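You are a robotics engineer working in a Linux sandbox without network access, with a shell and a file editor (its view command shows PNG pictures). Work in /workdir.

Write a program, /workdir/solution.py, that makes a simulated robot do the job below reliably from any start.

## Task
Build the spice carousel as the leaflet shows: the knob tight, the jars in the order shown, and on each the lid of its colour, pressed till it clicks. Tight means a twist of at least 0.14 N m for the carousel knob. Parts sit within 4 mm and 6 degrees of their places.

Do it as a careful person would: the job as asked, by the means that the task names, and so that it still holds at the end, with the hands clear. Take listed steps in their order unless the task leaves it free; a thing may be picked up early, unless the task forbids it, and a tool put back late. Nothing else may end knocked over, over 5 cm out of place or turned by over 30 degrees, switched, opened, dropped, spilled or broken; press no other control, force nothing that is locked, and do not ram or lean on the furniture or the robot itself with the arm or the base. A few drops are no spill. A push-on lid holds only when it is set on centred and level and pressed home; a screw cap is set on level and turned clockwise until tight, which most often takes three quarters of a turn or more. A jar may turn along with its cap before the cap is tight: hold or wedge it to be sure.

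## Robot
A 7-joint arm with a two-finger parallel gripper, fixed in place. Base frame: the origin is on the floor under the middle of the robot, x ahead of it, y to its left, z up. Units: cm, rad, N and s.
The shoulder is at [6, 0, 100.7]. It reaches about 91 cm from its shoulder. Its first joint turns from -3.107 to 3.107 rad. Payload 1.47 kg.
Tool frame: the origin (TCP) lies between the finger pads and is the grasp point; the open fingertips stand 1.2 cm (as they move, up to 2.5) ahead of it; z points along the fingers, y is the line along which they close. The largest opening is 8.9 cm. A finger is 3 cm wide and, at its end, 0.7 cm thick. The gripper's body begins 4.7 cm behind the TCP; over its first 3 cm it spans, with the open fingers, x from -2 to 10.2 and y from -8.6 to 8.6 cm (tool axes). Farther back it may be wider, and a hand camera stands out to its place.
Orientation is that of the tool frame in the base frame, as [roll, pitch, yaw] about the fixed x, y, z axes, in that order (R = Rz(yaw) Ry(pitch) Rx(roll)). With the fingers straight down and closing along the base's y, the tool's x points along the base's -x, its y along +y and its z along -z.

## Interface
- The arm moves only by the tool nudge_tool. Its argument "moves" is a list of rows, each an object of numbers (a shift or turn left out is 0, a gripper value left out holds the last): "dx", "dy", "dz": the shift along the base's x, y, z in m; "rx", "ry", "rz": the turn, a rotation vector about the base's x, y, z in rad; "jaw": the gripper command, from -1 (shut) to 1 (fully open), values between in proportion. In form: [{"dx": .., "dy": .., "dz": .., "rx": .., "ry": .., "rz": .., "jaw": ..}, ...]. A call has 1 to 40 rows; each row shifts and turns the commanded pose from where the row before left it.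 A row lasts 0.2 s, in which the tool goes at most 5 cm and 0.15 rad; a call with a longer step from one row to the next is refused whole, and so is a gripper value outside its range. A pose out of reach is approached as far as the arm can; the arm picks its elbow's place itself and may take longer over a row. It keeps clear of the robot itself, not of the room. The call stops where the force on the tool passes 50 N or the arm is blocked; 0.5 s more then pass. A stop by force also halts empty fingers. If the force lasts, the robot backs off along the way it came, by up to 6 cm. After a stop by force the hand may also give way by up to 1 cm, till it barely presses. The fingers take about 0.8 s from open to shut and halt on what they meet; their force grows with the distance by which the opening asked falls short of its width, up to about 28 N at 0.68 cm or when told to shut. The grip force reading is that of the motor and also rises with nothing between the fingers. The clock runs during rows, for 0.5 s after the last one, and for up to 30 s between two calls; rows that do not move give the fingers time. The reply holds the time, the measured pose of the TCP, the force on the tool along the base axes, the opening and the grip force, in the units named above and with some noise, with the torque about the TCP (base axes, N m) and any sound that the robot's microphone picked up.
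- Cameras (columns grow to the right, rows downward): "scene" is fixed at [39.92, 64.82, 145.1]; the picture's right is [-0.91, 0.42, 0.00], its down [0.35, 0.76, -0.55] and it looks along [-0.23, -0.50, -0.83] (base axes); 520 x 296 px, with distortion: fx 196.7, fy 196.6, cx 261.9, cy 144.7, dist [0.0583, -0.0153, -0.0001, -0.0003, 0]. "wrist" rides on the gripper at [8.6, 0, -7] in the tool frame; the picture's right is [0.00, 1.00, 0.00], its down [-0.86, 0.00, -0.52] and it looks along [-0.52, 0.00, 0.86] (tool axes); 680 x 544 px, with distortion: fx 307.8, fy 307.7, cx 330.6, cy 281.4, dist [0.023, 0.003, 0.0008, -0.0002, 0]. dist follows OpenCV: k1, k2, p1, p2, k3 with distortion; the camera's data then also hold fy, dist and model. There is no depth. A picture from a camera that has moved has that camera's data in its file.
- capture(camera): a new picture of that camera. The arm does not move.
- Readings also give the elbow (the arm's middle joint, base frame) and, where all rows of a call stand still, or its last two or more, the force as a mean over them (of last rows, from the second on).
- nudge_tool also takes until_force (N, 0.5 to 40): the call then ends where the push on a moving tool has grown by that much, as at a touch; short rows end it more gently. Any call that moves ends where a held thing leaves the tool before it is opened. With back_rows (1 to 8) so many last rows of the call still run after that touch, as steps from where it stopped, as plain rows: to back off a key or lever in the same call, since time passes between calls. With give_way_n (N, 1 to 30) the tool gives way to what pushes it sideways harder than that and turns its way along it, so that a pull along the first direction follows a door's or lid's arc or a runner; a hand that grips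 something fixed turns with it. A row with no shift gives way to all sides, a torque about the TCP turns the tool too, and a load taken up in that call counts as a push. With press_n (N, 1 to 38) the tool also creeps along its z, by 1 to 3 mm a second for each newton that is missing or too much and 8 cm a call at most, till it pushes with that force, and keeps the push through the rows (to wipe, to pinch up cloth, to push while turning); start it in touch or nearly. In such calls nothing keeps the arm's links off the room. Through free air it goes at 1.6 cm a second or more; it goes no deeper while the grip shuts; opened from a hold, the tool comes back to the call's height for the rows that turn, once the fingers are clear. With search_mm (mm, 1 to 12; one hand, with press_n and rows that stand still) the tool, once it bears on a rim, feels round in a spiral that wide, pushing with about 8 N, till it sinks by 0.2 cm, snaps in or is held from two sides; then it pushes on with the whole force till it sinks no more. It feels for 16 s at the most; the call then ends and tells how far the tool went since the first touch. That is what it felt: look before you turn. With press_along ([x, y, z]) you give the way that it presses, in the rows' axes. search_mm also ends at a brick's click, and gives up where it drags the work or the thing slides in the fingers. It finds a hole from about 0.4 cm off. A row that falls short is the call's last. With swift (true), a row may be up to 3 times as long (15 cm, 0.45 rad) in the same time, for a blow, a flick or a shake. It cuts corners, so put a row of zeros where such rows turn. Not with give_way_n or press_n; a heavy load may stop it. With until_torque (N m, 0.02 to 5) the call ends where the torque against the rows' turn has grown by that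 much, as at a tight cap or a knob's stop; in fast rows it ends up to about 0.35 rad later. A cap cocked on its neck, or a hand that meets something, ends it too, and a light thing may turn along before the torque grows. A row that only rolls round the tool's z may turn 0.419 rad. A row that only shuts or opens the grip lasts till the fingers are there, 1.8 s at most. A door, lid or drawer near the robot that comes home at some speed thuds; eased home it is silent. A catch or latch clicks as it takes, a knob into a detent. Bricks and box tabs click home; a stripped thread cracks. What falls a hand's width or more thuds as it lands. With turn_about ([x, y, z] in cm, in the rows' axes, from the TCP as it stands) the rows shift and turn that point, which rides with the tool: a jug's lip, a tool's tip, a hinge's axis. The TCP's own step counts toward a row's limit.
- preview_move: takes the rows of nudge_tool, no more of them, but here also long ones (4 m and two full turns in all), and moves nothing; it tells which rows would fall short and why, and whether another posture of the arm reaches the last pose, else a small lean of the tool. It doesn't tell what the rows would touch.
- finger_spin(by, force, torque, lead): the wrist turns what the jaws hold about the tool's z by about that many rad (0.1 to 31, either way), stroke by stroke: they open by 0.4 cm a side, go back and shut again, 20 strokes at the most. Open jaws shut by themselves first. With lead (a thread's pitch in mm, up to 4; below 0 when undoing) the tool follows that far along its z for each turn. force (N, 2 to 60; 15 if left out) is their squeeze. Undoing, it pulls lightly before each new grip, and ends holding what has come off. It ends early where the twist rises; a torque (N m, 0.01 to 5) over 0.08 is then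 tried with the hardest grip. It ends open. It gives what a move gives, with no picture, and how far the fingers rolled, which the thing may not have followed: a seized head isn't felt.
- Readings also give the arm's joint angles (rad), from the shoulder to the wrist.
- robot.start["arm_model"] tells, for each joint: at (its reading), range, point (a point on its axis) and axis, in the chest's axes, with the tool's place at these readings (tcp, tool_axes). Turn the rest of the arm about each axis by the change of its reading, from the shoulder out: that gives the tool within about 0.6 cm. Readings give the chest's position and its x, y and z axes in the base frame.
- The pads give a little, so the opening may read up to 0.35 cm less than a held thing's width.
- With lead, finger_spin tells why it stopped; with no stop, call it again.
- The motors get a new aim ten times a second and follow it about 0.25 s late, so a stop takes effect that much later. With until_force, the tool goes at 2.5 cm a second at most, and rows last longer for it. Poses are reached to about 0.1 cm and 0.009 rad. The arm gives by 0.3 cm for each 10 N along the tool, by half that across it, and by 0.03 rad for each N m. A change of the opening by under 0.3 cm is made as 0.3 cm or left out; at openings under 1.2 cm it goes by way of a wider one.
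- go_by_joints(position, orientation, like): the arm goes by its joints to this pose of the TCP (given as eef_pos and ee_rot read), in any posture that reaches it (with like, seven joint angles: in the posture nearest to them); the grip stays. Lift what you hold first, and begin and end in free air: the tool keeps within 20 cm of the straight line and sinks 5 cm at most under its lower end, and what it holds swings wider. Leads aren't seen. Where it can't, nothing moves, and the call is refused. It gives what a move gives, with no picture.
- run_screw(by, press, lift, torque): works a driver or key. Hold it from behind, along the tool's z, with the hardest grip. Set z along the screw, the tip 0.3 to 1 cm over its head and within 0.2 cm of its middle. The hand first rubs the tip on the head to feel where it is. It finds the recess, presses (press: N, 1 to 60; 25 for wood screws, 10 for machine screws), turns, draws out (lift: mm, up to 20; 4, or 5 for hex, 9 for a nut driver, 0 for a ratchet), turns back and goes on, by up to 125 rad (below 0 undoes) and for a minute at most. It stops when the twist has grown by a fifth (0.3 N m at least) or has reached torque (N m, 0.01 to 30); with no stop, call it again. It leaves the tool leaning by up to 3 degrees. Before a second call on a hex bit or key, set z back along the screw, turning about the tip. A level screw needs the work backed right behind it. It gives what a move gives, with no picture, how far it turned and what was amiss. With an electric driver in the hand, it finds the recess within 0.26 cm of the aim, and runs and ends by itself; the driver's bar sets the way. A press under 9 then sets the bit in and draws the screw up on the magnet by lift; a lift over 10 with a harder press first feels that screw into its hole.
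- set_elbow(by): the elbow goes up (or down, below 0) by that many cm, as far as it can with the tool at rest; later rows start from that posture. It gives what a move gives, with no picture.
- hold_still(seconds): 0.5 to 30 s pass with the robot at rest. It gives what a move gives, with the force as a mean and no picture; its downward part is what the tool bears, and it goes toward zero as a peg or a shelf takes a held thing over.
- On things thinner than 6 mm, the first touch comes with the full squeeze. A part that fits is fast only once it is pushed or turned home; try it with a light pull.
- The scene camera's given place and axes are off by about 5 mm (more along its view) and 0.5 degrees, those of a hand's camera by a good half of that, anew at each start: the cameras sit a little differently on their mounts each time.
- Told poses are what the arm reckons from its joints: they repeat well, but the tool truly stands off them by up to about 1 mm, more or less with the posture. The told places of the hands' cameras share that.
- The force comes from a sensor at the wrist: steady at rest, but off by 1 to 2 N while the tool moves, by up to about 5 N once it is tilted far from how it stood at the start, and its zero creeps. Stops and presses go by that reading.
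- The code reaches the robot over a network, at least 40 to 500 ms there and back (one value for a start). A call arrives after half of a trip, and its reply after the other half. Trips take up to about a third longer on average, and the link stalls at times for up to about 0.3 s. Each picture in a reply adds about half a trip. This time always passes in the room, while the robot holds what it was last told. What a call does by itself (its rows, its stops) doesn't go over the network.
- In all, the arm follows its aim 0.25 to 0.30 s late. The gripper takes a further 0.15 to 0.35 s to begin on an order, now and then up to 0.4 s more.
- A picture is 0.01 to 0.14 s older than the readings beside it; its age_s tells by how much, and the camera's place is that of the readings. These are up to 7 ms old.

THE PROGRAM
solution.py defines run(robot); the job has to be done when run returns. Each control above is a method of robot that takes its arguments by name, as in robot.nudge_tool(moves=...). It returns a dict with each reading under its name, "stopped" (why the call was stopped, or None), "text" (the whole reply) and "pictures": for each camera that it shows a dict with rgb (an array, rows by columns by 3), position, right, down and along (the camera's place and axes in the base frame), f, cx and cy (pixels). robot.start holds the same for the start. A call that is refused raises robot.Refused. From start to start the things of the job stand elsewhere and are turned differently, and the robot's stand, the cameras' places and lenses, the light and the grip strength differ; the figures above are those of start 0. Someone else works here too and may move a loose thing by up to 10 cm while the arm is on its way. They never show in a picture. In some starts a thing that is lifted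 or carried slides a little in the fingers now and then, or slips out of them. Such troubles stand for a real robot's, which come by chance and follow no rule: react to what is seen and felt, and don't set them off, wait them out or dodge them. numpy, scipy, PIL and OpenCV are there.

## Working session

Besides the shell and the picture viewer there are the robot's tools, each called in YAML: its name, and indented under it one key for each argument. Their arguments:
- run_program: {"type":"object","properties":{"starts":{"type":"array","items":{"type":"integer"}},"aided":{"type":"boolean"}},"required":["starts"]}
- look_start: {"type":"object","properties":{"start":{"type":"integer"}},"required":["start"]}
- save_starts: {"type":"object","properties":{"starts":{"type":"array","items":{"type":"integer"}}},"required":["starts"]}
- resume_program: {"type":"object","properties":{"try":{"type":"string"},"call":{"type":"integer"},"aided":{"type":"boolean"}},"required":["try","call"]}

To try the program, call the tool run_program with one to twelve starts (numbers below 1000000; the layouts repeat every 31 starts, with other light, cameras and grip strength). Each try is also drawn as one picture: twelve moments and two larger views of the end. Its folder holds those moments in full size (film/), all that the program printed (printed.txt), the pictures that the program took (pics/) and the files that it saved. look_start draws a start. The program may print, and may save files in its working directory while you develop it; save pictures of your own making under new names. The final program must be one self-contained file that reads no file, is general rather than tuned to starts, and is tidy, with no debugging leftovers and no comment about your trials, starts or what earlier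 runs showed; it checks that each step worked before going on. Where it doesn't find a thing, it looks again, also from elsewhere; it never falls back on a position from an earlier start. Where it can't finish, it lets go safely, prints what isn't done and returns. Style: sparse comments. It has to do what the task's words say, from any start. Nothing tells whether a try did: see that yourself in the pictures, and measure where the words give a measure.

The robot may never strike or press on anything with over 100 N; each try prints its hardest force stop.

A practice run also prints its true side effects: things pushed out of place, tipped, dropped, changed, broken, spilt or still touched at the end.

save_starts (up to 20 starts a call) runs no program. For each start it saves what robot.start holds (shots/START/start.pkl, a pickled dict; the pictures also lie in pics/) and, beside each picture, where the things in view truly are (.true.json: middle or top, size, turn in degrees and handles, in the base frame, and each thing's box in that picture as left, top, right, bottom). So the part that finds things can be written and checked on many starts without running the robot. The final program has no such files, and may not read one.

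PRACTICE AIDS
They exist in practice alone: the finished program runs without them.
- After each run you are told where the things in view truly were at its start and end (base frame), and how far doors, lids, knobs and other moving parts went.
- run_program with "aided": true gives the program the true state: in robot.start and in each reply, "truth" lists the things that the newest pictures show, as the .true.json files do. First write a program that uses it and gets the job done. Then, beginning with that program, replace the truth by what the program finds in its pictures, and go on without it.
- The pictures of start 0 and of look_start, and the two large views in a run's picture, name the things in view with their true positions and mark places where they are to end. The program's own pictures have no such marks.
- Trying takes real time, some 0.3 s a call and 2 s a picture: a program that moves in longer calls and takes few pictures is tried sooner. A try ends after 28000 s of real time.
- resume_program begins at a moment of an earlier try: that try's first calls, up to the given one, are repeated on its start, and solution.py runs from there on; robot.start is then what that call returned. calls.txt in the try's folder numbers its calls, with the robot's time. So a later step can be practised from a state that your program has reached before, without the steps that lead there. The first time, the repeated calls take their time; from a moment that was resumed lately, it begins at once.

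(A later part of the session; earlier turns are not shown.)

```bash
cd /workdir; ls; cat mk.sh; wc -l src/*.py; cat src/a_model.py src/b_see.py
```

```text
__pycache__
mk.sh
pics
runs
shots
solution.py
src
start0
tmp
#!/bin/bash
cd /workdir
if [ "$1" = final ]; then cat src/[a-e]_*.py | grep -v '#DEV' > solution.py; else cat src/[a-e]_*.py src/z_dev.py > solution.py; fi
python -m py_compile solution.py && wc -l solution.py
  246 src/a_model.py
  194 src/b_see.py
  291 src/c_find.py
  263 src/d_arm.py
  797 src/e_job.py
   31 src/z_dev.py
 1822 total
"""Builds the spice carousel that the leaflet shows. Lengths are in cm, angles in rad."""
import contextlib
import functools

import cv2
import numpy as np
from scipy.optimize import linear_sum_assignment
from scipy.spatial.transform import Rotation

TABLE = 74.0
UP = np.array([0.0, 0.0, 1.0])
SHOULDER = np.array([6.0, 0.0, 100.7])
UPPER_ARM, FOREARM, WRIST_OFFSET, HAND_LENGTH = 29.77, 35.12, 7.6, 24.68
OPEN = 8.89
MAX_STRETCH, MAX_ROLL, MAX_BASE_DISTANCE, MAX_HUB_DISTANCE = 64.3, 2.7, 68.6, 83.0
HEADINGS = np.arange(48) * np.pi / 24
TILTS = np.arange(-14, 11) * 0.05
# Tilts from which a quarter turn of the hand leads to another tilt that clears the table.
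TIPPING = (-1.12, -1.04, -0.96, 0.45, 0.53, 0.61)
# Beyond this tilt the forearm comes down near the parts.
STEEP = 0.8
# Views of the table: the camera's heading from straight outward, the hand's tilt and its height.
SURVEYS = (
    ((-0.5, 0.0, 45), (-1.57, -0.15, 38), (np.pi, -0.25, 42), (1.57, -0.15, 38)),
    ((0.6, 0.0, 40), (2.4, -0.1, 32), (-2.4, -0.1, 32), (-0.9, 0.05, 34)),
)

# Every part is a body of revolution: (radius, height) corners from its foot up.
PROFILES = {
    'base': [(6.9, 0), (7.0, 0.2), (7.0, 1.5), (6.75, 1.8), (0.5, 1.8), (0.5, 13.5), (0.38, 13.5), (0.38, 14.7)],
    'turntable': [(9.1, 0), (9.1, 0.8), (1.4, 0.8), (1.4, 4.0)],
    'ring': [(9.1, 0), (9.1, 0.6), (1.3, 0.6), (1.3, 3.0)],
    'sleeve': [(1.2, 0), (1.2, 4.6)],
    'knob': [(1.05, 0), (1.05, 1.1), (1.8, 1.7), (1.8, 2.85), (1.55, 3.2)],
    'jar': [(1.95, 0), (2.1, 0.2), (2.1, 5.3), (1.7, 5.8), (1.66, 7.0)],
    'lid': [(2.1, 0), (2.1, 1.55), (2.0, 1.7)],
}
# Circles that show even where they are no part of the outline.
CREASES = {
    'turntable': [(0.57, 4.0), (1.4, 4.0)],
    'ring': [(0.57, 3.0), (1.3, 3.0)],
    'sleeve': [(0.57, 4.6), (1.2, 4.6)],
    'knob': [(0.4, 0), (1.05, 0)],
    'jar': [(1.66, 7.0), (1.7, 5.8), (2.1, 1.55)],
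}
# The circles by which a part is first picked out from above.
TOPS = {
    'base': [(6.92, 1.6)],
    'turntable': [(9.1, 0.6)],
    'ring': [(9.1, 0.5)],
    'sleeve': [(0.57, 4.6), (1.2, 4.6)],
    'knob': [(1.8, 2.3)],
    'jar': [(1.66, 7.0)],
    'lid': [(2.08, 1.5)],
}
LARGE = ('base', 'turntable', 'ring')
HOLE_RADIUS, HOLE_CIRCLE = 2.25, 5.9
# Height of each part's foot in the finished carousel.
SEATS = {'base': 0.0, 'turntable': 1.8, 'ring': 5.8, 'sleeve': 8.8, 'knob': 13.5, 'jar': 2.6, 'lid': 8.4}
# Height of the foot at which a part first meets its seat's rim, and at which it rests before being fastened.
ENTRIES = {'turntable': 14.7, 'ring': 14.7, 'sleeve': 14.7, 'knob': 14.7, 'jar': 6.4, 'lid': 9.6}
RESTS = {**SEATS, 'knob': 14.25, 'lid': 8.6}
# Radius at the grip, least height of the fingertips over the foot, and handiest tilt.
GRIPS = {
    'turntable': (1.4, 1.15, -0.55), 'ring': (1.3, 0.9, -0.45), 'sleeve': (1.2, 2.0, 0.0),
    'knob': (1.8, 1.4, 0.0), 'jar': (1.7, 5.85, 0.0), 'lid': (2.1, 0.3, 0.0),
}
# How much wider than a part the fingers open on the table and in the carousel.
WIDE, NARROW = 1.6, 0.7
# The most that the safety margins round the hand shrink by where no grip is found otherwise.
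MAX_SLACK = 1.6
ATTEMPTS = 8
KNOB_TORQUE, KNOB_LEAD, KNOB_LEAST_TURN = 0.2, 1.25, 25
COLOURS = ('red', 'orange', 'yellow', 'green', 'blue', 'black')
SHADES = {
    'red': (1.3, 0.45, 0.43), 'orange': (1.7, 0.85, 0.4), 'yellow': (1.5, 1.17, 0.33), 'green': (0.5, 0.9, 0.5),
    'blue': (0.5, 0.72, 1.3), 'black': (0.4, 0.4, 0.4), 'bamboo': (1.5, 1.15, 0.72), 'steel': (1.0, 1.0, 1.0),
}
# Where a part's colour is read: radii and heights.
SWATCHES = {
    'base': ([3, 5], [1.8]), 'turntable': ([5.9], [0.8]), 'ring': ([2.8, 8.6], [0.6]), 'sleeve': ([0.2], [4.6]),
    'knob': ([0.5, 1.1], [3.2]), 'jar': ([2.1], [1.9, 2.4, 4.1, 4.6]), 'lid': ([0.6, 1.3], [1.7]),
}
SHEET_WIDTH, SHEET_HEIGHT, SHEET_LEAN = 42.0, 29.7, 0.455


class Trouble(Exception):
    """A step went wrong in a way that a fresh look and another attempt may mend."""


def turn(axis, angle):
    return Rotation.from_rotvec(np.multiply.outer(angle, np.asarray(axis, float))).as_matrix()


def flat(angle):
    return np.stack([np.cos(angle), np.sin(angle), np.zeros_like(angle)], -1)


def wrap(angle):
    return (angle + np.pi) % (2 * np.pi) - np.pi


def norm(v):
    return np.linalg.norm(v, axis=-1)


def apart(a, b):
    return norm((a - b)[..., :2])


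def direction(v):
    return np.arctan2(v[..., 1], v[..., 0])


def azimuth(p):
    return direction(p - SHOULDER)


def steps(half, step):
    count = int(round(half / step))
    return np.arange(-count, count + 1) * step


def grid(*axes):
    return np.stack(np.meshgrid(*axes, indexing='ij'), -1).reshape(-1, len(axes))


class Part:
    def __init__(self, kind, foot, axes=None, colour=None):
        self.kind, self.colour = kind, colour
        self.foot = np.array(foot, float)
        self.axes = np.eye(3) if axes is None else axes
        self.profile = np.array(PROFILES[kind], float)
        self.radius, self.height = self.profile.max(0)
        self.name = f'{colour} {kind}' if colour else kind
        self.axis = self.axes[:, 2]
        self.middle = self.foot + self.axis * self.height / 2
        self.upright, self.lying = bool(self.axis[2] > 0.7), bool(abs(self.axis[2]) <= 0.7)
        self.extent = np.hypot(self.radius, self.lying * self.height / 2)
        self.shade = colour or {'base': 'black', 'sleeve': 'steel' if self.lying else 'black'}.get(kind, 'bamboo')

    def at(self, foot, axes=None):
        return Part(self.kind, foot, self.axes if axes is None else axes, self.colour)

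    def moved(self, x, y, spin):
        """The part shifted level and turned about the vertical through its middle."""
        spin = turn(UP, spin)
        return self.at(self.middle + [x, y, 0] + spin @ (self.foot - self.middle), spin @ self.axes)

    def flipped(self):
        return self.at(self.foot + self.height * self.axis, self.axes * [1, -1, -1])

    def resting(self, spot):
        """The part at rest on this spot of the table, in the posture nearest to its present one."""
        axis = self.axis * ([1, 1, 0] if self.lying else UP)
        axes = Rotation.align_vectors([axis], [self.axis])[0].as_matrix() @ self.axes
        middle = np.r_[spot[:2], TABLE + (self.radius if self.lying else self.height / 2)]
        return self.at(middle - axes[:, 2] * self.height / 2, axes)

    def like(self, other):
        return norm(self.middle - other.middle) < 1 and self.axis @ other.axis > 0.9

    def local(self, points):
        return (points - self.foot) @ self.axes

    def holes(self):
        return self.foot + HOLE_CIRCLE * flat(np.arange(6) * np.pi / 3) @ self.axes.T

    def drums(self):
        """The part as a stack of cylinders (radius, bottom, top)."""
        return [(min(a[0], b[0]), a[1], b[1]) for a, b in zip(self.profile, self.profile[1:]) if b[1] > a[1]]

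    def columns(self):
        """Upright cylinders (place, radius, top) that stand in for the part as an obstacle."""
        if self.upright:
            return [(self.foot, radius, self.foot[2] + top) for radius, _, top in self.drums()]
        reach = max(self.height / 2 - self.radius / 2, 0)
        top = self.middle[2] + (self.radius if self.lying else self.height / 2)
        return [(self.middle + share * reach * self.axis, self.radius, top) for share in (-1, 0, 1)]

    def hides(self, points, eye):
        start = self.local(points)
        ray = self.local(eye) - start
        rise = np.where(np.abs(ray[:, 2]) < 1e-6, 1e-6, ray[:, 2])
        nearest = -(start[:, :2] * ray[:, :2]).sum(1) / np.maximum((ray[:, :2] ** 2).sum(1), 1e-9)
        hidden = np.zeros(len(points), bool)
        for radius, bottom, top in self.drums():
            ends = np.sort([(bottom + 0.03 - start[:, 2]) / rise, (top - 0.03 - start[:, 2]) / rise], 0).clip(0, 1)
            closest = start + ray * nearest.clip(*ends)[:, None]
            hidden |= (ends[1] > ends[0]) & (norm(closest[:, :2]) < radius - 0.04)
        return hidden

    def outline(self, eye):
        """Points and directions, in the part's own frame, of the edges that face the eye."""
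        eye = self.local(eye)
        chain = np.vstack([[0, 0], self.profile, [0, self.height]])
        runs = np.diff(chain, axis=0)
        normals = np.c_[runs[:, 1], -runs[:, 0]]
        points, directions = [], []

        def circle(radius, height, centre=0, between=None):
            angles = np.linspace(0, 2 * np.pi, int(24 + 12 * radius), endpoint=False)
            if between is not None:
                sight = np.c_[flat(angles) @ eye - radius, np.full(len(angles), eye[2] - height)]
                angles = angles[(sight @ between[0] > 0) != (sight @ between[1] > 0)]
            points.append(centre + radius * flat(angles) + height * UP)
            directions.append(flat(angles + np.pi / 2))

        creases = CREASES.get(self.kind, [])
        for radius, height in creases:
            circle(radius, height)
        if self.kind == 'ring':
            for angle in np.arange(6) * np.pi / 3:
                circle(HOLE_RADIUS, self.profile[1, 1], HOLE_CIRCLE * flat(angle))
        for i, (radius, height) in enumerate(self.profile):
            if (radius, height) not in creases and runs[i + 1] @ normals[i] < 0:
                circle(radius, height, between=normals[i:i + 2])
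            run, normal = runs[i + 1], normals[i + 1]
            if run[1] < 0.3:
                continue
            cosine = (radius - normal[1] / normal[0] * (eye[2] - height)) / max(norm(eye[:2]), 1e-6)
            if abs(cosine) < 0.9:
                for side in (-1, 1):
                    outward = flat(np.arctan2(eye[1], eye[0]) + side * np.arccos(cosine))
                    line = run[0] * outward + run[1] * UP
                    shares = np.linspace(0.15, 0.85, min(int(1 + 2 * norm(line)), 10))
                    points.append(radius * outward + height * UP + shares[:, None] * line)
                    directions.append(np.tile(line / norm(line), (len(shares), 1)))
        return np.vstack(points), np.vstack(directions)


def fingertip(width):
    """How far the fingertips stand ahead of the TCP at this opening."""
    return np.sqrt(5.5 ** 2 - (3.547 - (OPEN - width) / 2) ** 2) - 3.004


def hand_boxes(width):
    """Fingers and gripper body as (x, y, z) ranges in the tool frame."""
    tip, half = fingertip(width), width / 2
    finger = [((half, half + 0.8), (tip - 1.7, tip)),
              ((half, half + 1.35), (tip - 4.4, tip - 1.7)),
              ((0.6 * half, half + 2.5), (tip - 5.4, tip - 4.4)),
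              ((0.4 * half, half + 3.5), (tip - 6.1, tip - 5.4)),
              ((0, min(half + 4.6, 8.6)), (-8.0, tip - 6.1))]
    boxes = [((-1.5, 1.5), (side * y[0], side * y[1]), z) for side in (-1, 1) for y, z in finger]
    return boxes + [((-2.1, 2.1), (-5.2, 5.2), (-8.3, -4.7))]


def edge_field(image, softness):
    """Per pixel, the doubled direction of its edge as a vector, of length near 1 on the crest of a sharp edge."""
    sharp = cv2.GaussianBlur(image, (0, 0), 0.8) - 0.7 * cv2.GaussianBlur(image, (0, 0), 4)
    gx, gy = (cv2.Sobel(sharp, cv2.CV_32F, *order, scale=0.125) for order in ((1, 0), (0, 1)))
    power = (gx * gx + gy * gy).sum(2)
    scale = 0.5 * power + 0.5 * cv2.dilate(power, np.ones((5, 5))) + softness ** 2
    return np.dstack([(gx * gx - gy * gy).sum(2) / scale, 2 * (gx * gy).sum(2) / scale])


def sample(image, pixels):
    spots = pixels.astype(np.float32).reshape(-1, 2)
    padded = np.vstack([spots, np.zeros((-len(spots) % 1024, 2), np.float32)]).reshape(-1, 1024, 2)
    if not len(padded):
        return np.zeros(pixels.shape[:-1] + image.shape[2:], np.float32)
    values = cv2.remap(image, padded, None, cv2.INTER_LINEAR)
    return values.reshape(-1, *image.shape[2:])[:len(spots)].reshape(pixels.shape[:-1] + image.shape[2:])


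class View:
    """One picture, with the means to compare parts against it."""

    def __init__(self, picture, mount=np.zeros(6), hand=None):
        rgb = picture['rgb'].astype(np.float32)
        self.image = rgb / np.median(rgb)
        self.smooth = cv2.GaussianBlur(self.image, (0, 0), 0.7)
        grain = np.median(norm(np.diff(self.smooth, axis=0)))
        self.softness = max(0.012, 1.5 * grain)
        self.field = edge_field(self.image, self.softness)
        self.focal = np.array([picture['f'], picture.get('fy', picture['f'])])
        self.centre = np.array([picture['cx'], picture['cy']])
        self.distortion = picture.get('dist', np.zeros(5))
        left, _, right = np.linalg.svd([picture['right'], picture['down'], picture['along']])
        self.told = np.array(picture['position'], float), left @ right
        self.remount(mount)
        self.grey = None
        self.clear = np.zeros(rgb.shape[:2], np.float32)
        self.clear[4:-4, 4:-4] = 1
        if hand is not None:
            position, axes, width = hand
            for box in hand_boxes(width):
                corners = self.project(position + grid(*box) @ axes.T).clip(-3000, 3000)
                hull = cv2.convexHull(corners.astype(np.int32))
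                cv2.fillConvexPoly(self.clear, hull, 0)
                cv2.polylines(self.clear, [hull], True, 0, 8)

    def remount(self, mount):
        """Applies a correction of the camera's seat: a shift and a turn in its own axes."""
        position, axes = self.told
        self.eye = position + mount[:3] @ axes
        self.axes = Rotation.from_rotvec(mount[3:]).as_matrix() @ axes

    def project(self, points):
        seen = (points - self.eye) @ self.axes.T
        depth = np.maximum(seen[..., 2], 0.3)
        x, y = seen[..., 0] / depth, seen[..., 1] / depth
        k1, k2, p1, p2, k3 = self.distortion
        r = np.minimum(x * x + y * y, 3)
        gain = 1 + r * (k1 + r * (k2 + r * k3))
        bent = [x * gain + 2 * p1 * x * y + p2 * (r + 2 * x * x), y * gain + p1 * (r + 2 * y * y) + 2 * p2 * x * y]
        return np.stack(bent, -1) * self.focal + self.centre

    def shows(self, points, others=()):
        shown = (sample(self.clear, self.project(points)) > 0.9) & ((points - self.eye) @ self.axes[2] > 1)
        for other in others:
            shown &= ~other.hides(points, self.eye)
        return shown

    def across(self, points, directions):
        """Pixels of edge points, and the unit normals of the edge there."""
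        pixels = self.project(points)
        along = self.project(points + 0.05 * directions) - pixels
        return pixels, along[..., ::-1] * [1, -1] / np.maximum(norm(along), 1e-9)[..., None]

    def agreement(self, points, directions):
        pixels, normal = self.across(points, directions)
        field = sample(self.field, pixels)
        nx, ny = normal[..., 0], normal[..., 1]
        return field[..., 0] * (nx * nx - ny * ny) + field[..., 1] * 2 * nx * ny

    def edges(self, part, others=()):
        """The visible share of the part's outline, in the part's frame."""
        points, directions = part.outline(self.eye)
        others = [part] + [other for other in others if other.name != part.name]
        shown = self.shows(part.foot + points @ part.axes.T, others)
        return points[shown], directions[shown]

    def nearest_edges(self, points, directions, reach):
        pixels, normal = self.across(points, directions)
        offsets = steps(reach + 1.5, 0.5)
        line = pixels[:, None] + offsets[:, None] * normal[:, None]
        aside = (normal[:, ::-1] * [1, -1])[:, None]
        values = sum(sample(self.smooth, line + shift * aside) for shift in (-1.2, 0, 1.2)) / 3
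        slope, offsets = norm(values[:, 4:] - values[:, :-4]) / 2, offsets[2:-2]
        inner = slope[:, 1:-1]
        peaks = (inner >= slope[:, :-2]) & (inner > slope[:, 2:]) & (inner > self.softness)
        merit = peaks * np.sqrt(inner) * np.exp(-0.5 * (offsets[1:-1] / reach) ** 2)
        rows, best = np.arange(len(slope)), merit.argmax(1) + 1
        low, mid, high = (slope[rows, best + k] for k in (-1, 0, 1))
        offset = offsets[best] + 0.25 * (high - low) / np.maximum(2 * mid - low - high, 1e-6)
        return peaks.any(1), pixels + offset[:, None] * normal, normal

    def on_plane(self, points):
        """The picture laid on a grid of points: colours, edge field and where it is valid."""
        pixels = self.project(points)
        image = sample(self.image, pixels)
        valid = cv2.erode(sample(self.clear, pixels) * ((points - self.eye) @ self.axes[2] > 1), np.ones((5, 5)))
        valid = valid.astype(np.float32)
        return image, edge_field(image, self.softness) * valid[..., None], valid


def match(views, part, others=()):
    """How well the part's outline lies on edges (1 at best), and how many of its points are in view."""
    scores = []
    for view in views:
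        points, directions = view.edges(part, others)
        scores.append(view.agreement(part.foot + points @ part.axes.T, directions @ part.axes.T))
    scores = np.concatenate(scores)
    return scores.sum() / max(len(scores), 1), len(scores)


def best_pose(views, part, feet, axes, others=()):
    """Of many poses near the part's own, the index of the one whose outline fits best."""
    total = np.zeros(len(feet))
    for view in views:
        points, directions = view.edges(part, others)
        points, directions = (rows[::1 + len(rows) // 150] @ np.swapaxes(axes, -1, -2) for rows in (points, directions))
        total += view.agreement(feet[:, None] + points, directions).sum(-1)
    return total.argmax()


def fit(views, build, spread, others=(), reaches=(4, 2.5, 1.5), start=None):
    """Finds the numbers x, of about the given spread, at which the outlines of the parts build(x) lie on edges."""
    spread = np.asarray(spread, float)
    x = np.zeros(len(spread)) if start is None else np.array(start, float)
    for reach in reaches:
        parts, found = build(x), []
        for view in views:
            outlines = [view.edges(part, list(others) + parts) for part in parts]
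            owner = np.repeat(np.arange(len(parts)), [len(points) for points, _ in outlines])
            points = np.vstack([points for points, _ in outlines])
            placed = np.vstack([part.foot + p @ part.axes.T for part, (p, _) in zip(parts, outlines)])
            directions = np.vstack([d @ part.axes.T for part, (_, d) in zip(parts, outlines)])
            good, pixels, normals = view.nearest_edges(placed, directions, reach)
            found.append((view, owner[good], points[good], pixels[good], normals[good]))

        def misses(y):
            posed = build(y)
            feet, axes = np.array([p.foot for p in posed]), np.array([p.axes for p in posed])
            return np.concatenate([
                ((view.project(feet[own] + np.einsum('nij,nj->ni', axes[own], points)) - pixels) * normals).sum(1)
                for view, own, points, pixels, normals in found])

        miss = misses(x)
        slopes = np.stack([(misses(x + 0.01 * nudge) - miss) / 0.01 for nudge in np.diag(spread)], 1)
        step = np.zeros(len(x))
        for _ in range(8):
            weighted = slopes.T / (1 + ((miss + slopes @ step) / (0.3 * reach)) ** 2)
            step = -np.linalg.solve(weighted @ slopes + np.eye(len(x)), weighted @ miss + x / spread)
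        x = x + step * spread
    build(x)
    return x


def plane_grid(middle, half, step, first=(1, 0, 0), second=(0, 1, 0)):
    along = steps(half, step)
    return middle + along[None, :, None] * np.array(first) + along[:, None, None] * np.array(second)


def circle_map(views, plane, circles):
    """For each point of the grid, how clearly the views show these circles (radius, height) about it."""
    step = norm(plane[0, 1] - plane[0, 0])
    total = weight = 0
    for height in {height for _, height in circles}:
        laid = [view.on_plane(plane + height * UP) for view in views]
        field, valid = sum(layer[1] for layer in laid), sum(layer[2] for layer in laid)
        for radius in [radius for radius, level in circles if level == height]:
            x, y = np.meshgrid(*[steps(radius + 3 * step, step)] * 2)
            band = np.exp(-0.5 * ((np.hypot(x, y) - radius) / (0.7 * step)) ** 2)
            band, angle = band / band.sum(), 2 * np.arctan2(y, x)
            for channel, wave in enumerate((np.cos(angle), np.sin(angle))):
                total = total + cv2.filter2D(field[..., channel], -1, band * wave, borderType=cv2.BORDER_CONSTANT)
            weight = weight + cv2.filter2D(valid, -1, band, borderType=cv2.BORDER_CONSTANT)
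    return total / (weight + 0.4 * len(circles))


def peaks(scores, plane, count, spacing):
    scores, found = scores.copy(), []
    for _ in range(count):
        index = np.unravel_index(scores.argmax(), scores.shape)
        found.append(plane[index])
        scores[norm(plane - plane[index]) < spacing] = -1
    return found
```

```bash
cd /workdir; cat src/c_find.py src/d_arm.py
```

```text
def tint(rgb):
    """Colour without brightness, as two opponent numbers."""
    r, g, b = np.moveaxis(np.log(rgb + 0.15 * np.mean(rgb, -1, keepdims=True) + 1e-6), -1, 0)
    return np.stack([r - g, (r + g) / 2 - b], -1)


def colour_cost(rgb, name):
    """How unlike the named colour this one is; the grey of the table is (1, 1, 1)."""
    seen, known = tint(rgb), tint(np.array(SHADES[name]))
    cost = norm(seen / (norm(seen)[..., None] + 0.25) - known / (norm(known) + 0.25))
    darker = 0.65 - rgb.mean(-1)
    return cost + np.maximum({'black': -darker, 'steel': darker + 0.2}.get(name, 0), 0)


def find_discs(views):
    """The middle between the two bamboo discs, and how sure the less clear one is."""
    plane = plane_grid(np.array([45.0, 20.0, TABLE]), 75, 0.45)
    warmth = seen = 0
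    for view in views:
        image, _, valid = view.on_plane(plane)
        warmth = warmth + valid * (tint(image)[..., 1] - np.median(tint(view.image)[..., 1]) > 0.25)
        seen = seen + valid
    warmth = cv2.blur(warmth / (seen + 0.1), (27, 27))
    scores = circle_map(views, plane, TOPS['turntable']) * np.minimum(2.5 * warmth, 1)
    discs = np.array(peaks(scores, plane, 2, 17))
    sure = np.array([scores[apart(plane, disc) < 0.1].max() for disc in discs])
    return (discs.mean(0) if sure[1] > 0.2 else discs[0]), sure


class Table:
    """The free area of the table top: a wall on its left, a low cabinet on its right, the leaflet behind."""

    def __init__(self, views, middle):
        step = 0.2
        offsets = steps(64, step)
        laid = [view.on_plane(plane_grid(middle, 64, step)) for view in views]
        lengthwise, crosswise = np.abs(offsets + 5) < 22, np.abs(offsets) < 25

        def turned(image, angle):
            centre = (len(image) - 1) / 2
            spin = cv2.getRotationMatrix2D((centre, centre), np.degrees(angle), 1)
            return cv2.warpAffine(image, spin, image.shape[:2])

        def crossing(field, angle):
            return turned(field, angle) @ np.array([np.cos(2 * angle), np.sin(2 * angle)], np.float32)

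        def straightness(angle):
            edges = crossing(joint, angle)
            return (edges[:, lengthwise].mean(1).clip(max=0) ** 4).sum() + (edges[crosswise].mean(0).clip(0) ** 4).sum()

        joint = sum(field for _, field, _ in laid)
        angle = max(azimuth(middle) + steps(0.75, 0.008), key=straightness)
        self.origin, self.axes, self.slack = middle, turn(UP, angle), 0.0

        # Only a line that lies on the table top is in the same place in every view.
        sides = []
        for _, field, valid in laid:
            seen = turned(valid, angle)[:, lengthwise].mean(1)
            line = -crossing(field, angle)[:, lengthwise].mean(1) / (seen + 0.1)
            sides.append(np.where(seen > 0.35, np.convolve(line, [0.2] * 5, 'same'), np.inf))
        sides = np.sort(sides, 0)
        sides = np.where(np.isfinite(sides[1]), sides[0], 0)
        self.left, self.right = (offsets[(sides * (side * offsets > 22)).argmax()] for side in (1, -1))
        edges = crossing(joint, angle)
        self.front = offsets[(edges[crosswise].mean(0) * (offsets < -12) * (offsets > -48)).argmax()]

        weight = sum(valid for _, _, valid in laid) + 1e-3
        light = turned(sum(image.min(2) * valid for image, _, valid in laid) / weight, angle)
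        light = np.log(light + 0.1)
        rise = np.clip(np.roll(light, -3, 1) - np.roll(light, 3, 1), 0, 0.3) * edges.clip(0, 1)
        rise = cv2.blur(cv2.dilate(rise, np.ones((1, 5))), (3, int(SHEET_WIDTH / step)))
        rise[:, offsets < 0] = rise[(offsets > self.left) | (offsets < self.right)] = 0
        column = rise.max(0).argmax()
        self.back, self.sheet = offsets[column], 0
        plane = self.sheet_plane(step, 64)[np.abs(offsets) < SHEET_HEIGHT / 2, ::-1]
        borders = sum(view.on_plane(plane)[1][..., 0].mean(0).clip(0) for view in views)
        borders, reach = np.convolve(borders, np.hanning(9), 'same'), round(SHEET_WIDTH / 2 / step)
        self.sheet = offsets[(np.roll(borders, reach) * np.roll(borders, -reach) * rise[:, column]).argmax()]

    def local(self, points):
        return (points - self.origin) @ self.axes

    def room(self, points):
        """How far inside the free area these points lie."""
        ahead, aside, _ = np.moveaxis(self.local(points), -1, 0)
        sheet = np.maximum(self.back - ahead, np.abs(aside - self.sheet) - SHEET_WIDTH / 2)
        return np.min([self.left - aside, aside - self.right, ahead - self.front, self.back + 18 - ahead, sheet], 0)

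    def clearance(self, points):
        ahead, aside, height = np.moveaxis(self.local(points), -1, 0)
        sheet = np.max([(self.back - ahead) * np.cos(SHEET_LEAN) + height * np.sin(SHEET_LEAN),
                        np.abs(aside - self.sheet) - SHEET_WIDTH / 2,
                        height - SHEET_HEIGHT * np.cos(SHEET_LEAN)], 0)
        cabinet = np.maximum(aside - self.right + 1.5, height - 12)
        return np.min([self.left - aside, cabinet, sheet - 0.9], 0)

    def sheet_plane(self, step, half):
        upward = self.axes @ [np.sin(SHEET_LEAN), 0, np.cos(SHEET_LEAN)]
        middle = self.origin + self.axes @ [self.back, self.sheet, 0] + upward * SHEET_HEIGHT / 2
        return plane_grid(middle, half, step, -self.axes[:, 1], upward)


def table_grey(view, table):
    if view.grey is None:
        spots = table.origin + grid(steps(40, 2), steps(45, 2), [0]) @ table.axes.T
        spots = spots[(table.room(spots) > 1) & view.shows(spots)]
        colours = sample(view.smooth, view.project(spots)) if len(spots) > 20 else view.smooth.reshape(-1, 3)
        warmth = tint(colours)[:, 1]
        view.grey = np.median(colours[warmth < np.percentile(warmth, 20) + 0.15], 0)
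    return view.grey


def colour_of(views, part, table, others):
    """The colour of a jar's label, the sleeve's bore or any other part's top, against the grey of the table."""
    around = flat(np.linspace(0, 2 * np.pi, 36, endpoint=False))
    radii, heights = SWATCHES[part.kind]
    spots = np.vstack([radius * around + height * UP for radius, height in grid(radii, heights)])
    outward = spots * [1, 1, 0] / part.radius if part.kind == 'jar' else np.tile(UP, (len(spots), 1))
    spots, outward, colours = part.foot + spots @ part.axes.T, outward @ part.axes.T, []
    if not part.upright and part.kind != 'jar':
        spots, outward = part.middle + 0.6 * around, UP
    others = [other for other in others if other.name != part.name]
    for view in views:
        sight = view.eye - spots
        shown = ((outward * sight).sum(1) / norm(sight) > 0.2) & view.shows(spots, others)
        colours.append(sample(view.smooth, view.project(spots[shown])) / table_grey(view, table))
    colours = np.vstack(colours)
    if len(colours) < 8:
        return None
    return np.median(colours[np.argsort(colours.min(1))[:len(colours) * 2 // 3]], 0)


def off_colour(rgb, part):
    return 0.3 if rgb is None else colour_cost(rgb, part.shade)


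def read_order(views, table):
    """The colours on the leaflet's view from above, clockwise, or None if it cannot be read."""
    plane = table.sheet_plane(0.08, SHEET_WIDTH / 2 + 1)
    right, upward = (d / norm(d) for d in (plane[0, 1] - plane[0, 0], plane[1, 0] - plane[0, 0]))
    angles = -np.arange(60) * np.pi / 30
    around = np.cos(angles)[:, None] * right + np.sin(angles)[:, None] * upward
    readings = []
    for view in views:
        scores = sum(circle_map([view], plane, [(radius, 0)]) for radius in (3.45, 3.55)) / 2
        for middle in peaks(scores, plane, 3, 2):
            if not view.shows(middle + 3.2 * around).all():
                continue
            paper = np.median(sample(view.smooth, view.project(middle + 4.0 * around)), 0)
            colours = sample(view.smooth, view.project(middle + 2.25 * around)) / paper
            costs = np.stack([colour_cost(colours, name) for name in COLOURS], 1)
            costs = sum(np.roll(costs, shift, 0) for shift in (-1, 0, 1)) / 3
            for phase in range(10):
                dots, names = linear_sum_assignment(costs[phase::10])
                order = [COLOURS[name] for name in names]
                readings.append((costs[phase::10][dots, names].mean(), order))
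    cost, order = min(readings, default=(1, None))
    return order if cost < 0.2 else None


def find_near(views, part, others=(), half=0.8):
    """Looks for the part close to where it was; gives it with its match and the number of points seen."""
    shifts = grid(*[steps(half, max(0.06, half / 14))] * 2, [0])
    swing = np.pi / 6 if part.kind == 'ring' else 0.2 * part.lying
    for _ in range(2 if swing else 1):
        part = part.at(part.foot + shifts[best_pose(views, part, part.foot + shifts, part.axes, others)])
        if swing:
            turned = [part.moved(0, 0, spin) for spin in steps(swing, 0.015)]
            feet, axes = np.array([p.foot for p in turned]), np.array([p.axes for p in turned])
            part = turned[best_pose(views, part, feet, axes, others)]
    part = part.moved(*fit(views, lambda x: [part.moved(*x)], (0.5, 0.5, 0.1 if swing else 1e-4), others))
    return (part, *match(views, part, others))


def find_standing(views, table, wanted, known):
    """Finds those of the wanted parts that stand on the table clear of the known ones."""
    plane = plane_grid(table.origin - 5 * table.axes[:, 0], 58, 0.16)
    room, found = table.room(plane), []
    for kinds in (LARGE, ('jar',), ('lid', 'knob', 'sleeve')):
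        group, spots, others = [part for part in wanted if part.kind in kinds], [], known + found
        for kind in sorted({part.kind for part in group}):
            scores = circle_map(views, plane, TOPS[kind])
            radius = Part(kind, UP).radius
            scores[room < radius - 3] = -1
            for other in others:
                scores[apart(plane, other.foot) < other.radius + radius - 0.8] = -1
            for foot in peaks(scores, plane, sum(part.kind == kind for part in group) + (2 if radius > 5 else 7), 2):
                part, score, count = find_near(views, Part(kind, foot), others, 0.3)
                if count > 20 and score > 0.17:
                    spots.append((part, score, colour_of(views, part, table, others)))
        if not spots:
            continue
        merit = np.array([[(score - 0.6 * off_colour(rgb, sought) + 0.1).clip(0) * (part.kind == sought.kind)
                           for sought in group] for part, score, rgb in spots])
        left, rows = merit.copy(), []
        while left.max() > 0.15:
            row, column = np.unravel_index(left.argmax(), left.shape)
            rows.append(row)
            part = spots[row][0]
            left[[apart(part.foot, spot.foot) < part.radius + spot.radius - 0.8 for spot, _, _ in spots]] = 0
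            left[:, column] = 0
        for row, column in zip(*linear_sum_assignment(-merit[rows])):
            part = spots[rows[row]][0]
            if merit[rows[row], column] > 0:
                found.append(group[column].at(part.foot, part.axes))
    return found


def strange_spots(views, table, shade, known, count):
    """Places on the table that have this shade and that the known parts do not account for."""
    plane = plane_grid(table.origin, 58, 0.5)
    total = weight = 0
    for view in views:
        rays = (view.eye - plane) / (view.eye[2] - TABLE)
        ground = plane - 1.5 * rays
        valid = (table.room(plane) > 0) & (table.room(ground) > -1) & (apart(plane, SHOULDER) < 92)
        for height in (5, 10, 15, 20, 25):
            valid &= table.clearance(ground + height * rays) > 1
        valid[valid] = view.shows(ground[valid], known)
        valid = cv2.erode(valid.astype(np.float32), np.ones((3, 3)))
        rgb = sample(view.smooth, view.project(ground)) / table_grey(view, table)
        light = rgb.mean(-1) * cv2.blur(valid, (25, 25)) / (cv2.blur(rgb.mean(-1) * valid, (25, 25)) + 1e-4)
        like = {'black': 0.75 - light, 'steel': light - 1.15}.get(shade, 0.5 - colour_cost(rgb, shade)).clip(0, 0.6)
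        total, weight = total + cv2.blur(valid * like, (5, 5)), weight + cv2.blur(valid, (5, 5))
    if DEBUG is not None: DEBUG.append(total / (weight + 0.5))  #DEV
    return peaks(total / (weight + 0.5), plane, count, 3.5)


def postures(views, part, spot, others):
    """The best fits of the part near this spot, standing and lying on its side."""
    turns = [turn(UP, angle) @ turn((0, 1, 0), np.pi / 2) for angle in HEADINGS]
    shifts, lying = grid(*[steps(2, 0.2)] * 2, [0]), []
    for axes in turns:
        guess = part.at(spot, axes).resting(spot)
        guess = guess.at(guess.foot + shifts[best_pose(views, guess, guess.foot + shifts, guess.axes, others)])
        lying.append((match(views, guess, others)[0], guess))
    guesses = [(guess, 0.4) for _, guess in sorted(lying, key=lambda option: -option[0])[:3]]
    standing = (part.at(spot, np.eye(3)) if part.lying else part).resting(spot)
    guesses += [(standing, 2)] + [(standing.flipped(), 2)] * (part.kind == 'knob')
    return [find_near(views, guess, others, half) for guess, half in guesses]


def wrong_way_round(views, part, others):
    """Whether a lid faces the other way: its open end shows a light rim about a dark hollow."""
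    circles = np.multiply.outer([1.4, 1.92], flat(HEADINGS)) @ part.axes.T
    others, evidence = [other for other in others if other.name != part.name], 0
    for view in views:
        side = np.sign((view.eye - part.middle) @ part.axis)
        face = part.middle + side * part.axis * part.height / 2
        shown = view.shows(face + circles[0], others) & view.shows(face + circles[1], others)
        if side * (view.eye - face) @ part.axis > 0.25 * norm(view.eye - face) and shown.sum() > 16:
            hollow, rim = np.log(sample(view.smooth, view.project(face + circles[:, shown])).mean(-1) + 0.01).mean(1)
            evidence += side * (rim - hollow - 0.5)
            if part.kind == 'lid' and (rim - hollow > 0.25 or not part.upright): log('  face', part.name, side, rim - hollow)  #DEV
    return part.kind == 'lid' and evidence > 0


def find_fallen(views, table, part, known, hints, refuted):
    """Finds a small part that may have fallen over, most likely near the first hint; None if it is not seen."""
    options = []
    shade = 'steel' if part.kind == 'sleeve' else part.shade
    for spot in hints + strange_spots(views, table, shade, known, 6 if shade in ('black', 'steel') else 3):
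        fits = []
        for guess, score, count in postures(views, part, spot, known):
            free = all(apart(guess.middle, other.middle) > other.radius + 0.8 for other in known)
            if free and count > 20 and score > 0.2:
                score -= 0.1 * sum(guess.like(old) for old in refuted)
                off = off_colour(colour_of(views, guess, table, known), guess)
                fits.append(((score - 0.15) * count * (1 + 0.2 * guess.upright), score - 0.6 * off, guess))
                log('  option', guess.name, guess.middle, guess.axis, score, count, off)  #DEV
        if fits:
            _, merit, guess = max(fits, key=lambda option: option[0])
            options.append((merit - 0.003 * (apart(guess.middle, hints[0]) if hints else 0), guess))
    merit, best = max(options, key=lambda option: option[0], default=(0, None))
    if merit < 0.07:
        return None
    return best.flipped() if wrong_way_round(views, best, known) else best


def calibrate(views, parts):
    """Fits the hand camera's seat together with the places of all parts."""
    def build(x):
        for view in views:
            view.remount(x[:6])
        return [part.at(part.foot + [*x[7 + 2 * i:9 + 2 * i], 0], turn(UP, x[6] * (part.kind == 'ring')) @ part.axes)
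                for i, part in enumerate(parts)]
    x = fit(views, build, [0.3] * 3 + [0.006] * 3 + [0.05] + [0.4] * 2 * len(parts), reaches=(5, 3.5, 2.5, 1.5, 1.5))
    return x[:6], build(x)
DEBUG=None  #DEV


def attitude(heading, tilt):
    """Tool axes with the camera looking toward the heading; a tilt below 0 raises the camera's side."""
    return turn(UP, heading) @ turn((0, -1, 0), tilt) @ np.diag([-1.0, 1.0, -1.0])


def stretch(position, axes):
    """Distance from the shoulder to the wrist joint at this tool pose."""
    along = axes[..., 2]
    offset = SHOULDER - (position - HAND_LENGTH * along)
    depth = (offset * along).sum(-1)
    return np.hypot(depth, np.sqrt(np.maximum((offset ** 2).sum(-1) - depth ** 2, 0)) - WRIST_OFFSET)


def bearing(position, heading, tilt):
    return azimuth(position - HAND_LENGTH * np.sin(tilt)[..., None] * flat(heading))


def roll(position, heading, tilt):
    """About what the last joint reads at this pose."""
    return wrap(bearing(position, heading, tilt) - heading - np.pi)


def forearm(position, axes):
    """Two points in the forearm and two in its side bracket, and how far the hand is bent (0 is singular)."""
    along = axes[..., 2]
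    end = position - HAND_LENGTH * along
    way = azimuth(end)
    side = flat(way + np.pi / 2)
    offset = np.cross(along, side)
    wrist = end - WRIST_OFFSET * offset / norm(offset)[..., None]
    span = norm(wrist - SHOULDER)
    opening = np.arccos(np.clip((span ** 2 + FOREARM ** 2 - UPPER_ARM ** 2) / (2 * FOREARM * span), -1, 1))
    pitch = (np.arcsin((wrist[..., 2] - SHOULDER[2]) / span) - opening - 0.22)[..., None]
    line = np.cos(pitch) * flat(way) + np.sin(pitch) * UP
    bend = (along * np.cross(side, line)).sum(-1) + np.abs((along * side).sum(-1))
    hinge = np.cross(along, line)
    bracket = wrist + 6 * hinge / (norm(hinge)[..., None] + 1e-6)
    return np.stack([wrist, wrist - 9 * line, bracket, bracket - 7 * line], -2), bend


def within_reach(position, heading, tilt):
    axes = attitude(heading, tilt)
    inner = apart(position - HAND_LENGTH * axes[..., 2], SHOULDER)
    rolled = np.abs(roll(position, heading, tilt)) + 0.5 * max(abs(tilt) - 0.3, 0)
    return (stretch(position, axes) < MAX_STRETCH) & (inner > 19) & (rolled < MAX_ROLL)


def leaned(position, axes):
    """These tool axes, leaned outward no more than is needed to reach the position."""
    options = turn(flat(azimuth(position) - np.pi / 2), np.arange(0, 0.9, 0.01)) @ axes
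    return options[np.maximum(stretch(position, options), MAX_STRETCH).argmin()]


class Arm:
    """Moves the tool between poses given as position, heading and tilt."""

    def __init__(self, robot):
        self.robot, self.heard = robot, ''
        self.take(robot.start)
        self.resync()
        self.read_attitude()

    def take(self, reply):
        self.reply, self.width, self.joints = reply, reply['width'], reply['joint angles']
        self.position = np.array(reply['eef_pos'], float)
        self.axes = Rotation.from_euler('xyz', reply['ee_rot']).as_matrix()
        self.heard += str(reply.get('heard') or '')
        self.stopped = reply.get('stopped')
        self.short = any('reach' in key for key in reply)
        logreply(self)  #DEV

    def call(self, control, **arguments):
        try:
            self.take(control(**arguments))
        except self.robot.Refused as refusal:
            self.resync()
            raise Trouble(f'a call was refused: {refusal}') from refusal

    def resync(self):
        self.aim = self.position, self.axes

    def read_attitude(self):
        self.heading = np.arctan2(-self.axes[0, 1], self.axes[1, 1])
        self.tilt = np.arctan2(-self.axes[2, 0], -self.axes[2, 2])

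    def send(self, rows, **options):
        for first in range(0, len(rows), 40):
            self.call(self.robot.nudge_tool, moves=rows[first:first + 40], **options)
            if self.stopped or self.short:
                return

    def path(self, stops):
        """Poses along the way, each with the index of the stop it leads to; turns avoid the last joint's end."""
        position, heading, tilt = self.aim[0], self.heading, self.tilt
        rolled = self.joints[6]
        for index, (goal, new_heading, new_tilt) in enumerate(stops):
            turning = wrap(new_heading - heading)
            rolled += wrap(bearing(goal, new_heading, new_tilt) - bearing(position, heading, tilt)) - turning
            laps = np.round((rolled - roll(goal, new_heading, new_tilt)) / (2 * np.pi))
            if abs(turning) > 0.2 or apart(goal, position) > 3:
                turning, rolled = turning + 2 * np.pi * laps, rolled - 2 * np.pi * laps
            count = int(max(norm(goal - position) / 3.5, np.hypot(turning, new_tilt - tilt) / 0.12) + 0.999)
            for share in np.linspace(0, 1, max(count, index == 0) + 1)[1:]:
                point = position + share * (goal - position)
                yield index, point, leaned(point, attitude(heading + share * turning, tilt + share * (new_tilt - tilt)))
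            position, heading, tilt = goal, new_heading, new_tilt

    def miss(self, position, axes):
        return norm(self.position - position), Rotation.from_matrix(self.axes @ axes.T).magnitude()

    def follow(self, stops, opening=None, **options):
        """Goes through these poses; tells whether it got to the last one without being stopped."""
        for _ in range(3):
            rows, poses = [], list(self.path(stops))
            for _, position, axes in poses:
                step = np.r_[(position - self.aim[0]) / 100, Rotation.from_matrix(axes @ self.aim[1].T).as_rotvec()]
                count = int(max(norm(step[:3]) / 0.048, norm(step[3:]) / 0.145)) + 1
                rows += [dict(zip(('dx', 'dy', 'dz', 'rx', 'ry', 'rz'), (step / count).tolist()))] * count
                self.aim = position, axes
            if opening is not None:
                rows[0] = dict(rows[0], jaw=2 * min(opening / OPEN, 1) - 1)
            self.send(rows, **options)
            _, self.heading, self.tilt = stops[-1]
            distance, angle = self.miss(*self.aim)
            if not (self.stopped or self.short) and distance < 0.35 and angle < 0.025:
                return True
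            self.resync()
            if angle > 0.1:
                self.read_attitude()
            if self.stopped:
                return False
            stops = stops[min(poses, key=lambda pose: np.dot(self.miss(*pose[1:]), (1, 20)))[0]:]
            self.raise_elbow()
        raise Trouble('the arm does not reach its goal')

    def move(self, position, **options):
        return self.follow([(position, self.heading, self.tilt)], **options)

    def set_opening(self, width):
        self.send([{'jaw': 2 * min(width / OPEN, 1) - 1}])

    def press(self, force, rows=3, **options):
        self.send([{}] * rows, press_n=force, press_along=[0, 0, -1], **options)
        self.resync()

    def spin(self, **options):
        """Turns what is between the fingers; tells how far they rolled and whether the twist stopped them."""
        self.call(self.robot.finger_spin, **options)
        self.resync()
        self.read_attitude()
        return abs(float(self.reply.get('fingers rolled', 0))), 'twist' in (self.stopped or '')

    def untwist(self):
        """Brings an arm that has turned over at the shoulder back to its usual posture; needs free air."""
        like = [azimuth(self.position), 0.1, 0, 1.6, 0, 1.5, roll(self.position, self.heading, self.tilt)]
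        self.call(self.robot.go_by_joints, position=self.reply['eef_pos'], orientation=self.reply['ee_rot'],
                  like=[float(angle) for angle in like])
        self.resync()

    def raise_elbow(self):
        """Brings an elbow that has swung aside back above the line from the shoulder to the wrist."""
        wrist = forearm(self.position, self.axes)[0][0]
        aside = (np.array(self.reply['elbow']) - SHOULDER) @ flat(azimuth(wrist) + np.pi / 2)
        if abs(aside) > 7:
            log('elbow', aside, self.reply['elbow'])  #DEV
            self.call(self.robot.set_elbow, by=40)
            log('elbow after', self.reply['elbow'], self.reply['text'][:150])  #DEV
            self.resync()


def grip_width(part):
    return 2 * (GRIPS[part.kind][0] if part.upright else part.radius)


def turns_up(part, tilt):
    """Whether the part, gripped with this tilt, is to be set down a quarter turn on."""
    return not part.upright and tilt in TIPPING


def grip_position(part, heading, tilt):
    """Where the TCP stands to grip the part."""
    axes, tip = attitude(heading, tilt), fingertip(grip_width(part))
    if turns_up(part, tilt):
        order = 1 if part.lying else -1
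        room = np.array([part.radius, part.height / 2])[::order] - 0.2 - 1.5 * np.abs([np.sin(tilt), np.cos(tilt)])
        down, ahead = np.minimum(room, (1.2, 0.9)[::order]) * [1, np.sign(tilt)]
        return part.middle - down * UP + ahead * flat(heading) - axes @ [0, 0, tip]
    low = part.foot + GRIPS[part.kind][1] * UP
    if not part.upright:
        low = part.middle - min(part.middle[2] - TABLE - 0.3, 1.2) * UP
    along = np.clip(1.4 * tilt, -0.8, 0.8)
    return low + (1.5 - abs(along)) * abs(np.sin(tilt)) * UP - axes @ [along, 0, tip]


def in_tool(part, position, axes):
    """The part in the frame of a tool that grips it from this pose."""
    return part.at((part.foot - position) @ axes * [1, 0, 1], axes.T @ part.axes)


def tilt_at_rest(part, tilt):
    return tilt - np.sign(tilt) * np.pi / 2 * turns_up(part, tilt)


def rest_pose(held, spot, heading, tilt):
    """The position at which the hand sets the held part down on this spot, and the part as it then rests."""
    axes = attitude(heading, tilt)
    rest = held.at(spot, axes @ held.axes).resting(spot)
    return rest.middle - axes @ held.middle, rest


def skin(boxes, spacing):
    points = []
    for box in boxes:
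        cloud = grid(*[np.linspace(low, high, int(abs(high - low) / spacing) + 2) for low, high in box])
        points.append(cloud[((cloud == cloud.min(0)) | (cloud == cloud.max(0))).any(1)])
    return np.vstack(points)


@functools.cache
def hand_clouds(width):
    """Points on the fingers, and on the rest of the hand with its plug, camera and wrist, in the tool frame."""
    boxes = hand_boxes(width)
    fingers = [box for box in boxes if box[2][1] > fingertip(width) - 2]
    fittings = [((-5.1, -2), (-2, 2), (-12.5, -8.2)), ((7.3, 10.1), (-1.7, 1.7), (-9.7, -6.5)),
                ((3.5, 7.5), (-1, 1), (-12.5, -10))]
    around = flat(np.linspace(0, 2 * np.pi, 16, endpoint=False))
    wrist = [around * radii - depth * UP for depth, radii in (
        (10, [2.7, 5, 0]), (12.5, [3.2, 4.6, 0]), (15, 3.9), (17.5, 5), (20, 6), (23, 6.2), (26, 6.2), (29, 6.2),
        (32, 6.2))]
    return skin(fingers, 0.9), np.vstack([skin([box for box in boxes if box not in fingers] + fittings, 1.3), *wrist])


def clearance(points, table, parts):
    """The least distance of each cloud of points from the room and from the parts, taken as solid down to the table."""
    least = table.clearance(points).min(-1)
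    for part in parts:
        for place, radius, top in part.columns():
            low = (points[..., 2] < top + 7).any(0)
            gaps = np.maximum(apart(points[:, low], place) - radius, points[:, low, 2] - top)
            least = np.minimum(least, gaps.min(-1, initial=np.inf))
    return least


def hand_costs(positions, headings, tilt, lift, opening, table, parts):
    """How cramped each of these poses is, with a lift above it to be within reach; inf where it cannot be."""
    costs = np.full(len(headings), np.inf)
    good = within_reach(positions + lift * UP, headings, tilt)
    if good.any():
        positions, headings, axes = positions[good], headings[good], attitude(headings[good], tilt)
        fingers, body = (positions[:, None] + cloud @ np.swapaxes(axes, 1, 2) for cloud in hand_clouds(opening))
        bones, bend = forearm(positions, axes)
        close = [part for part in parts if apart(part.middle, positions[0]) < part.extent + 20 + 25 * abs(tilt)]
        near, far = (clearance(cloud, table, close) + table.slack for cloud in (fingers, body))
        free = (near > 0) & (far > 0.3) & (body[..., 2].min(1) > TABLE + 0.6)
        free &= clearance(bones[:, :2], table, parts) > 6
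        if abs(tilt) > STEEP:
            free &= clearance(bones[:, 2:], table, parts) > 6
            free &= (bend > 0.2) & (np.abs(direction(np.einsum('ni,nij->nj', bones[:, 0] - bones[:, 1], axes))) < 2.6)
        cost = np.exp(-near / 0.35) + np.exp((0.4 - far) / 0.5) + 0.01 * roll(positions, headings, tilt) ** 2
        costs[good] = np.where(free & (bend > -0.2), cost + 0.3 * np.exp(-bend / 0.15), np.inf)
    return costs
```

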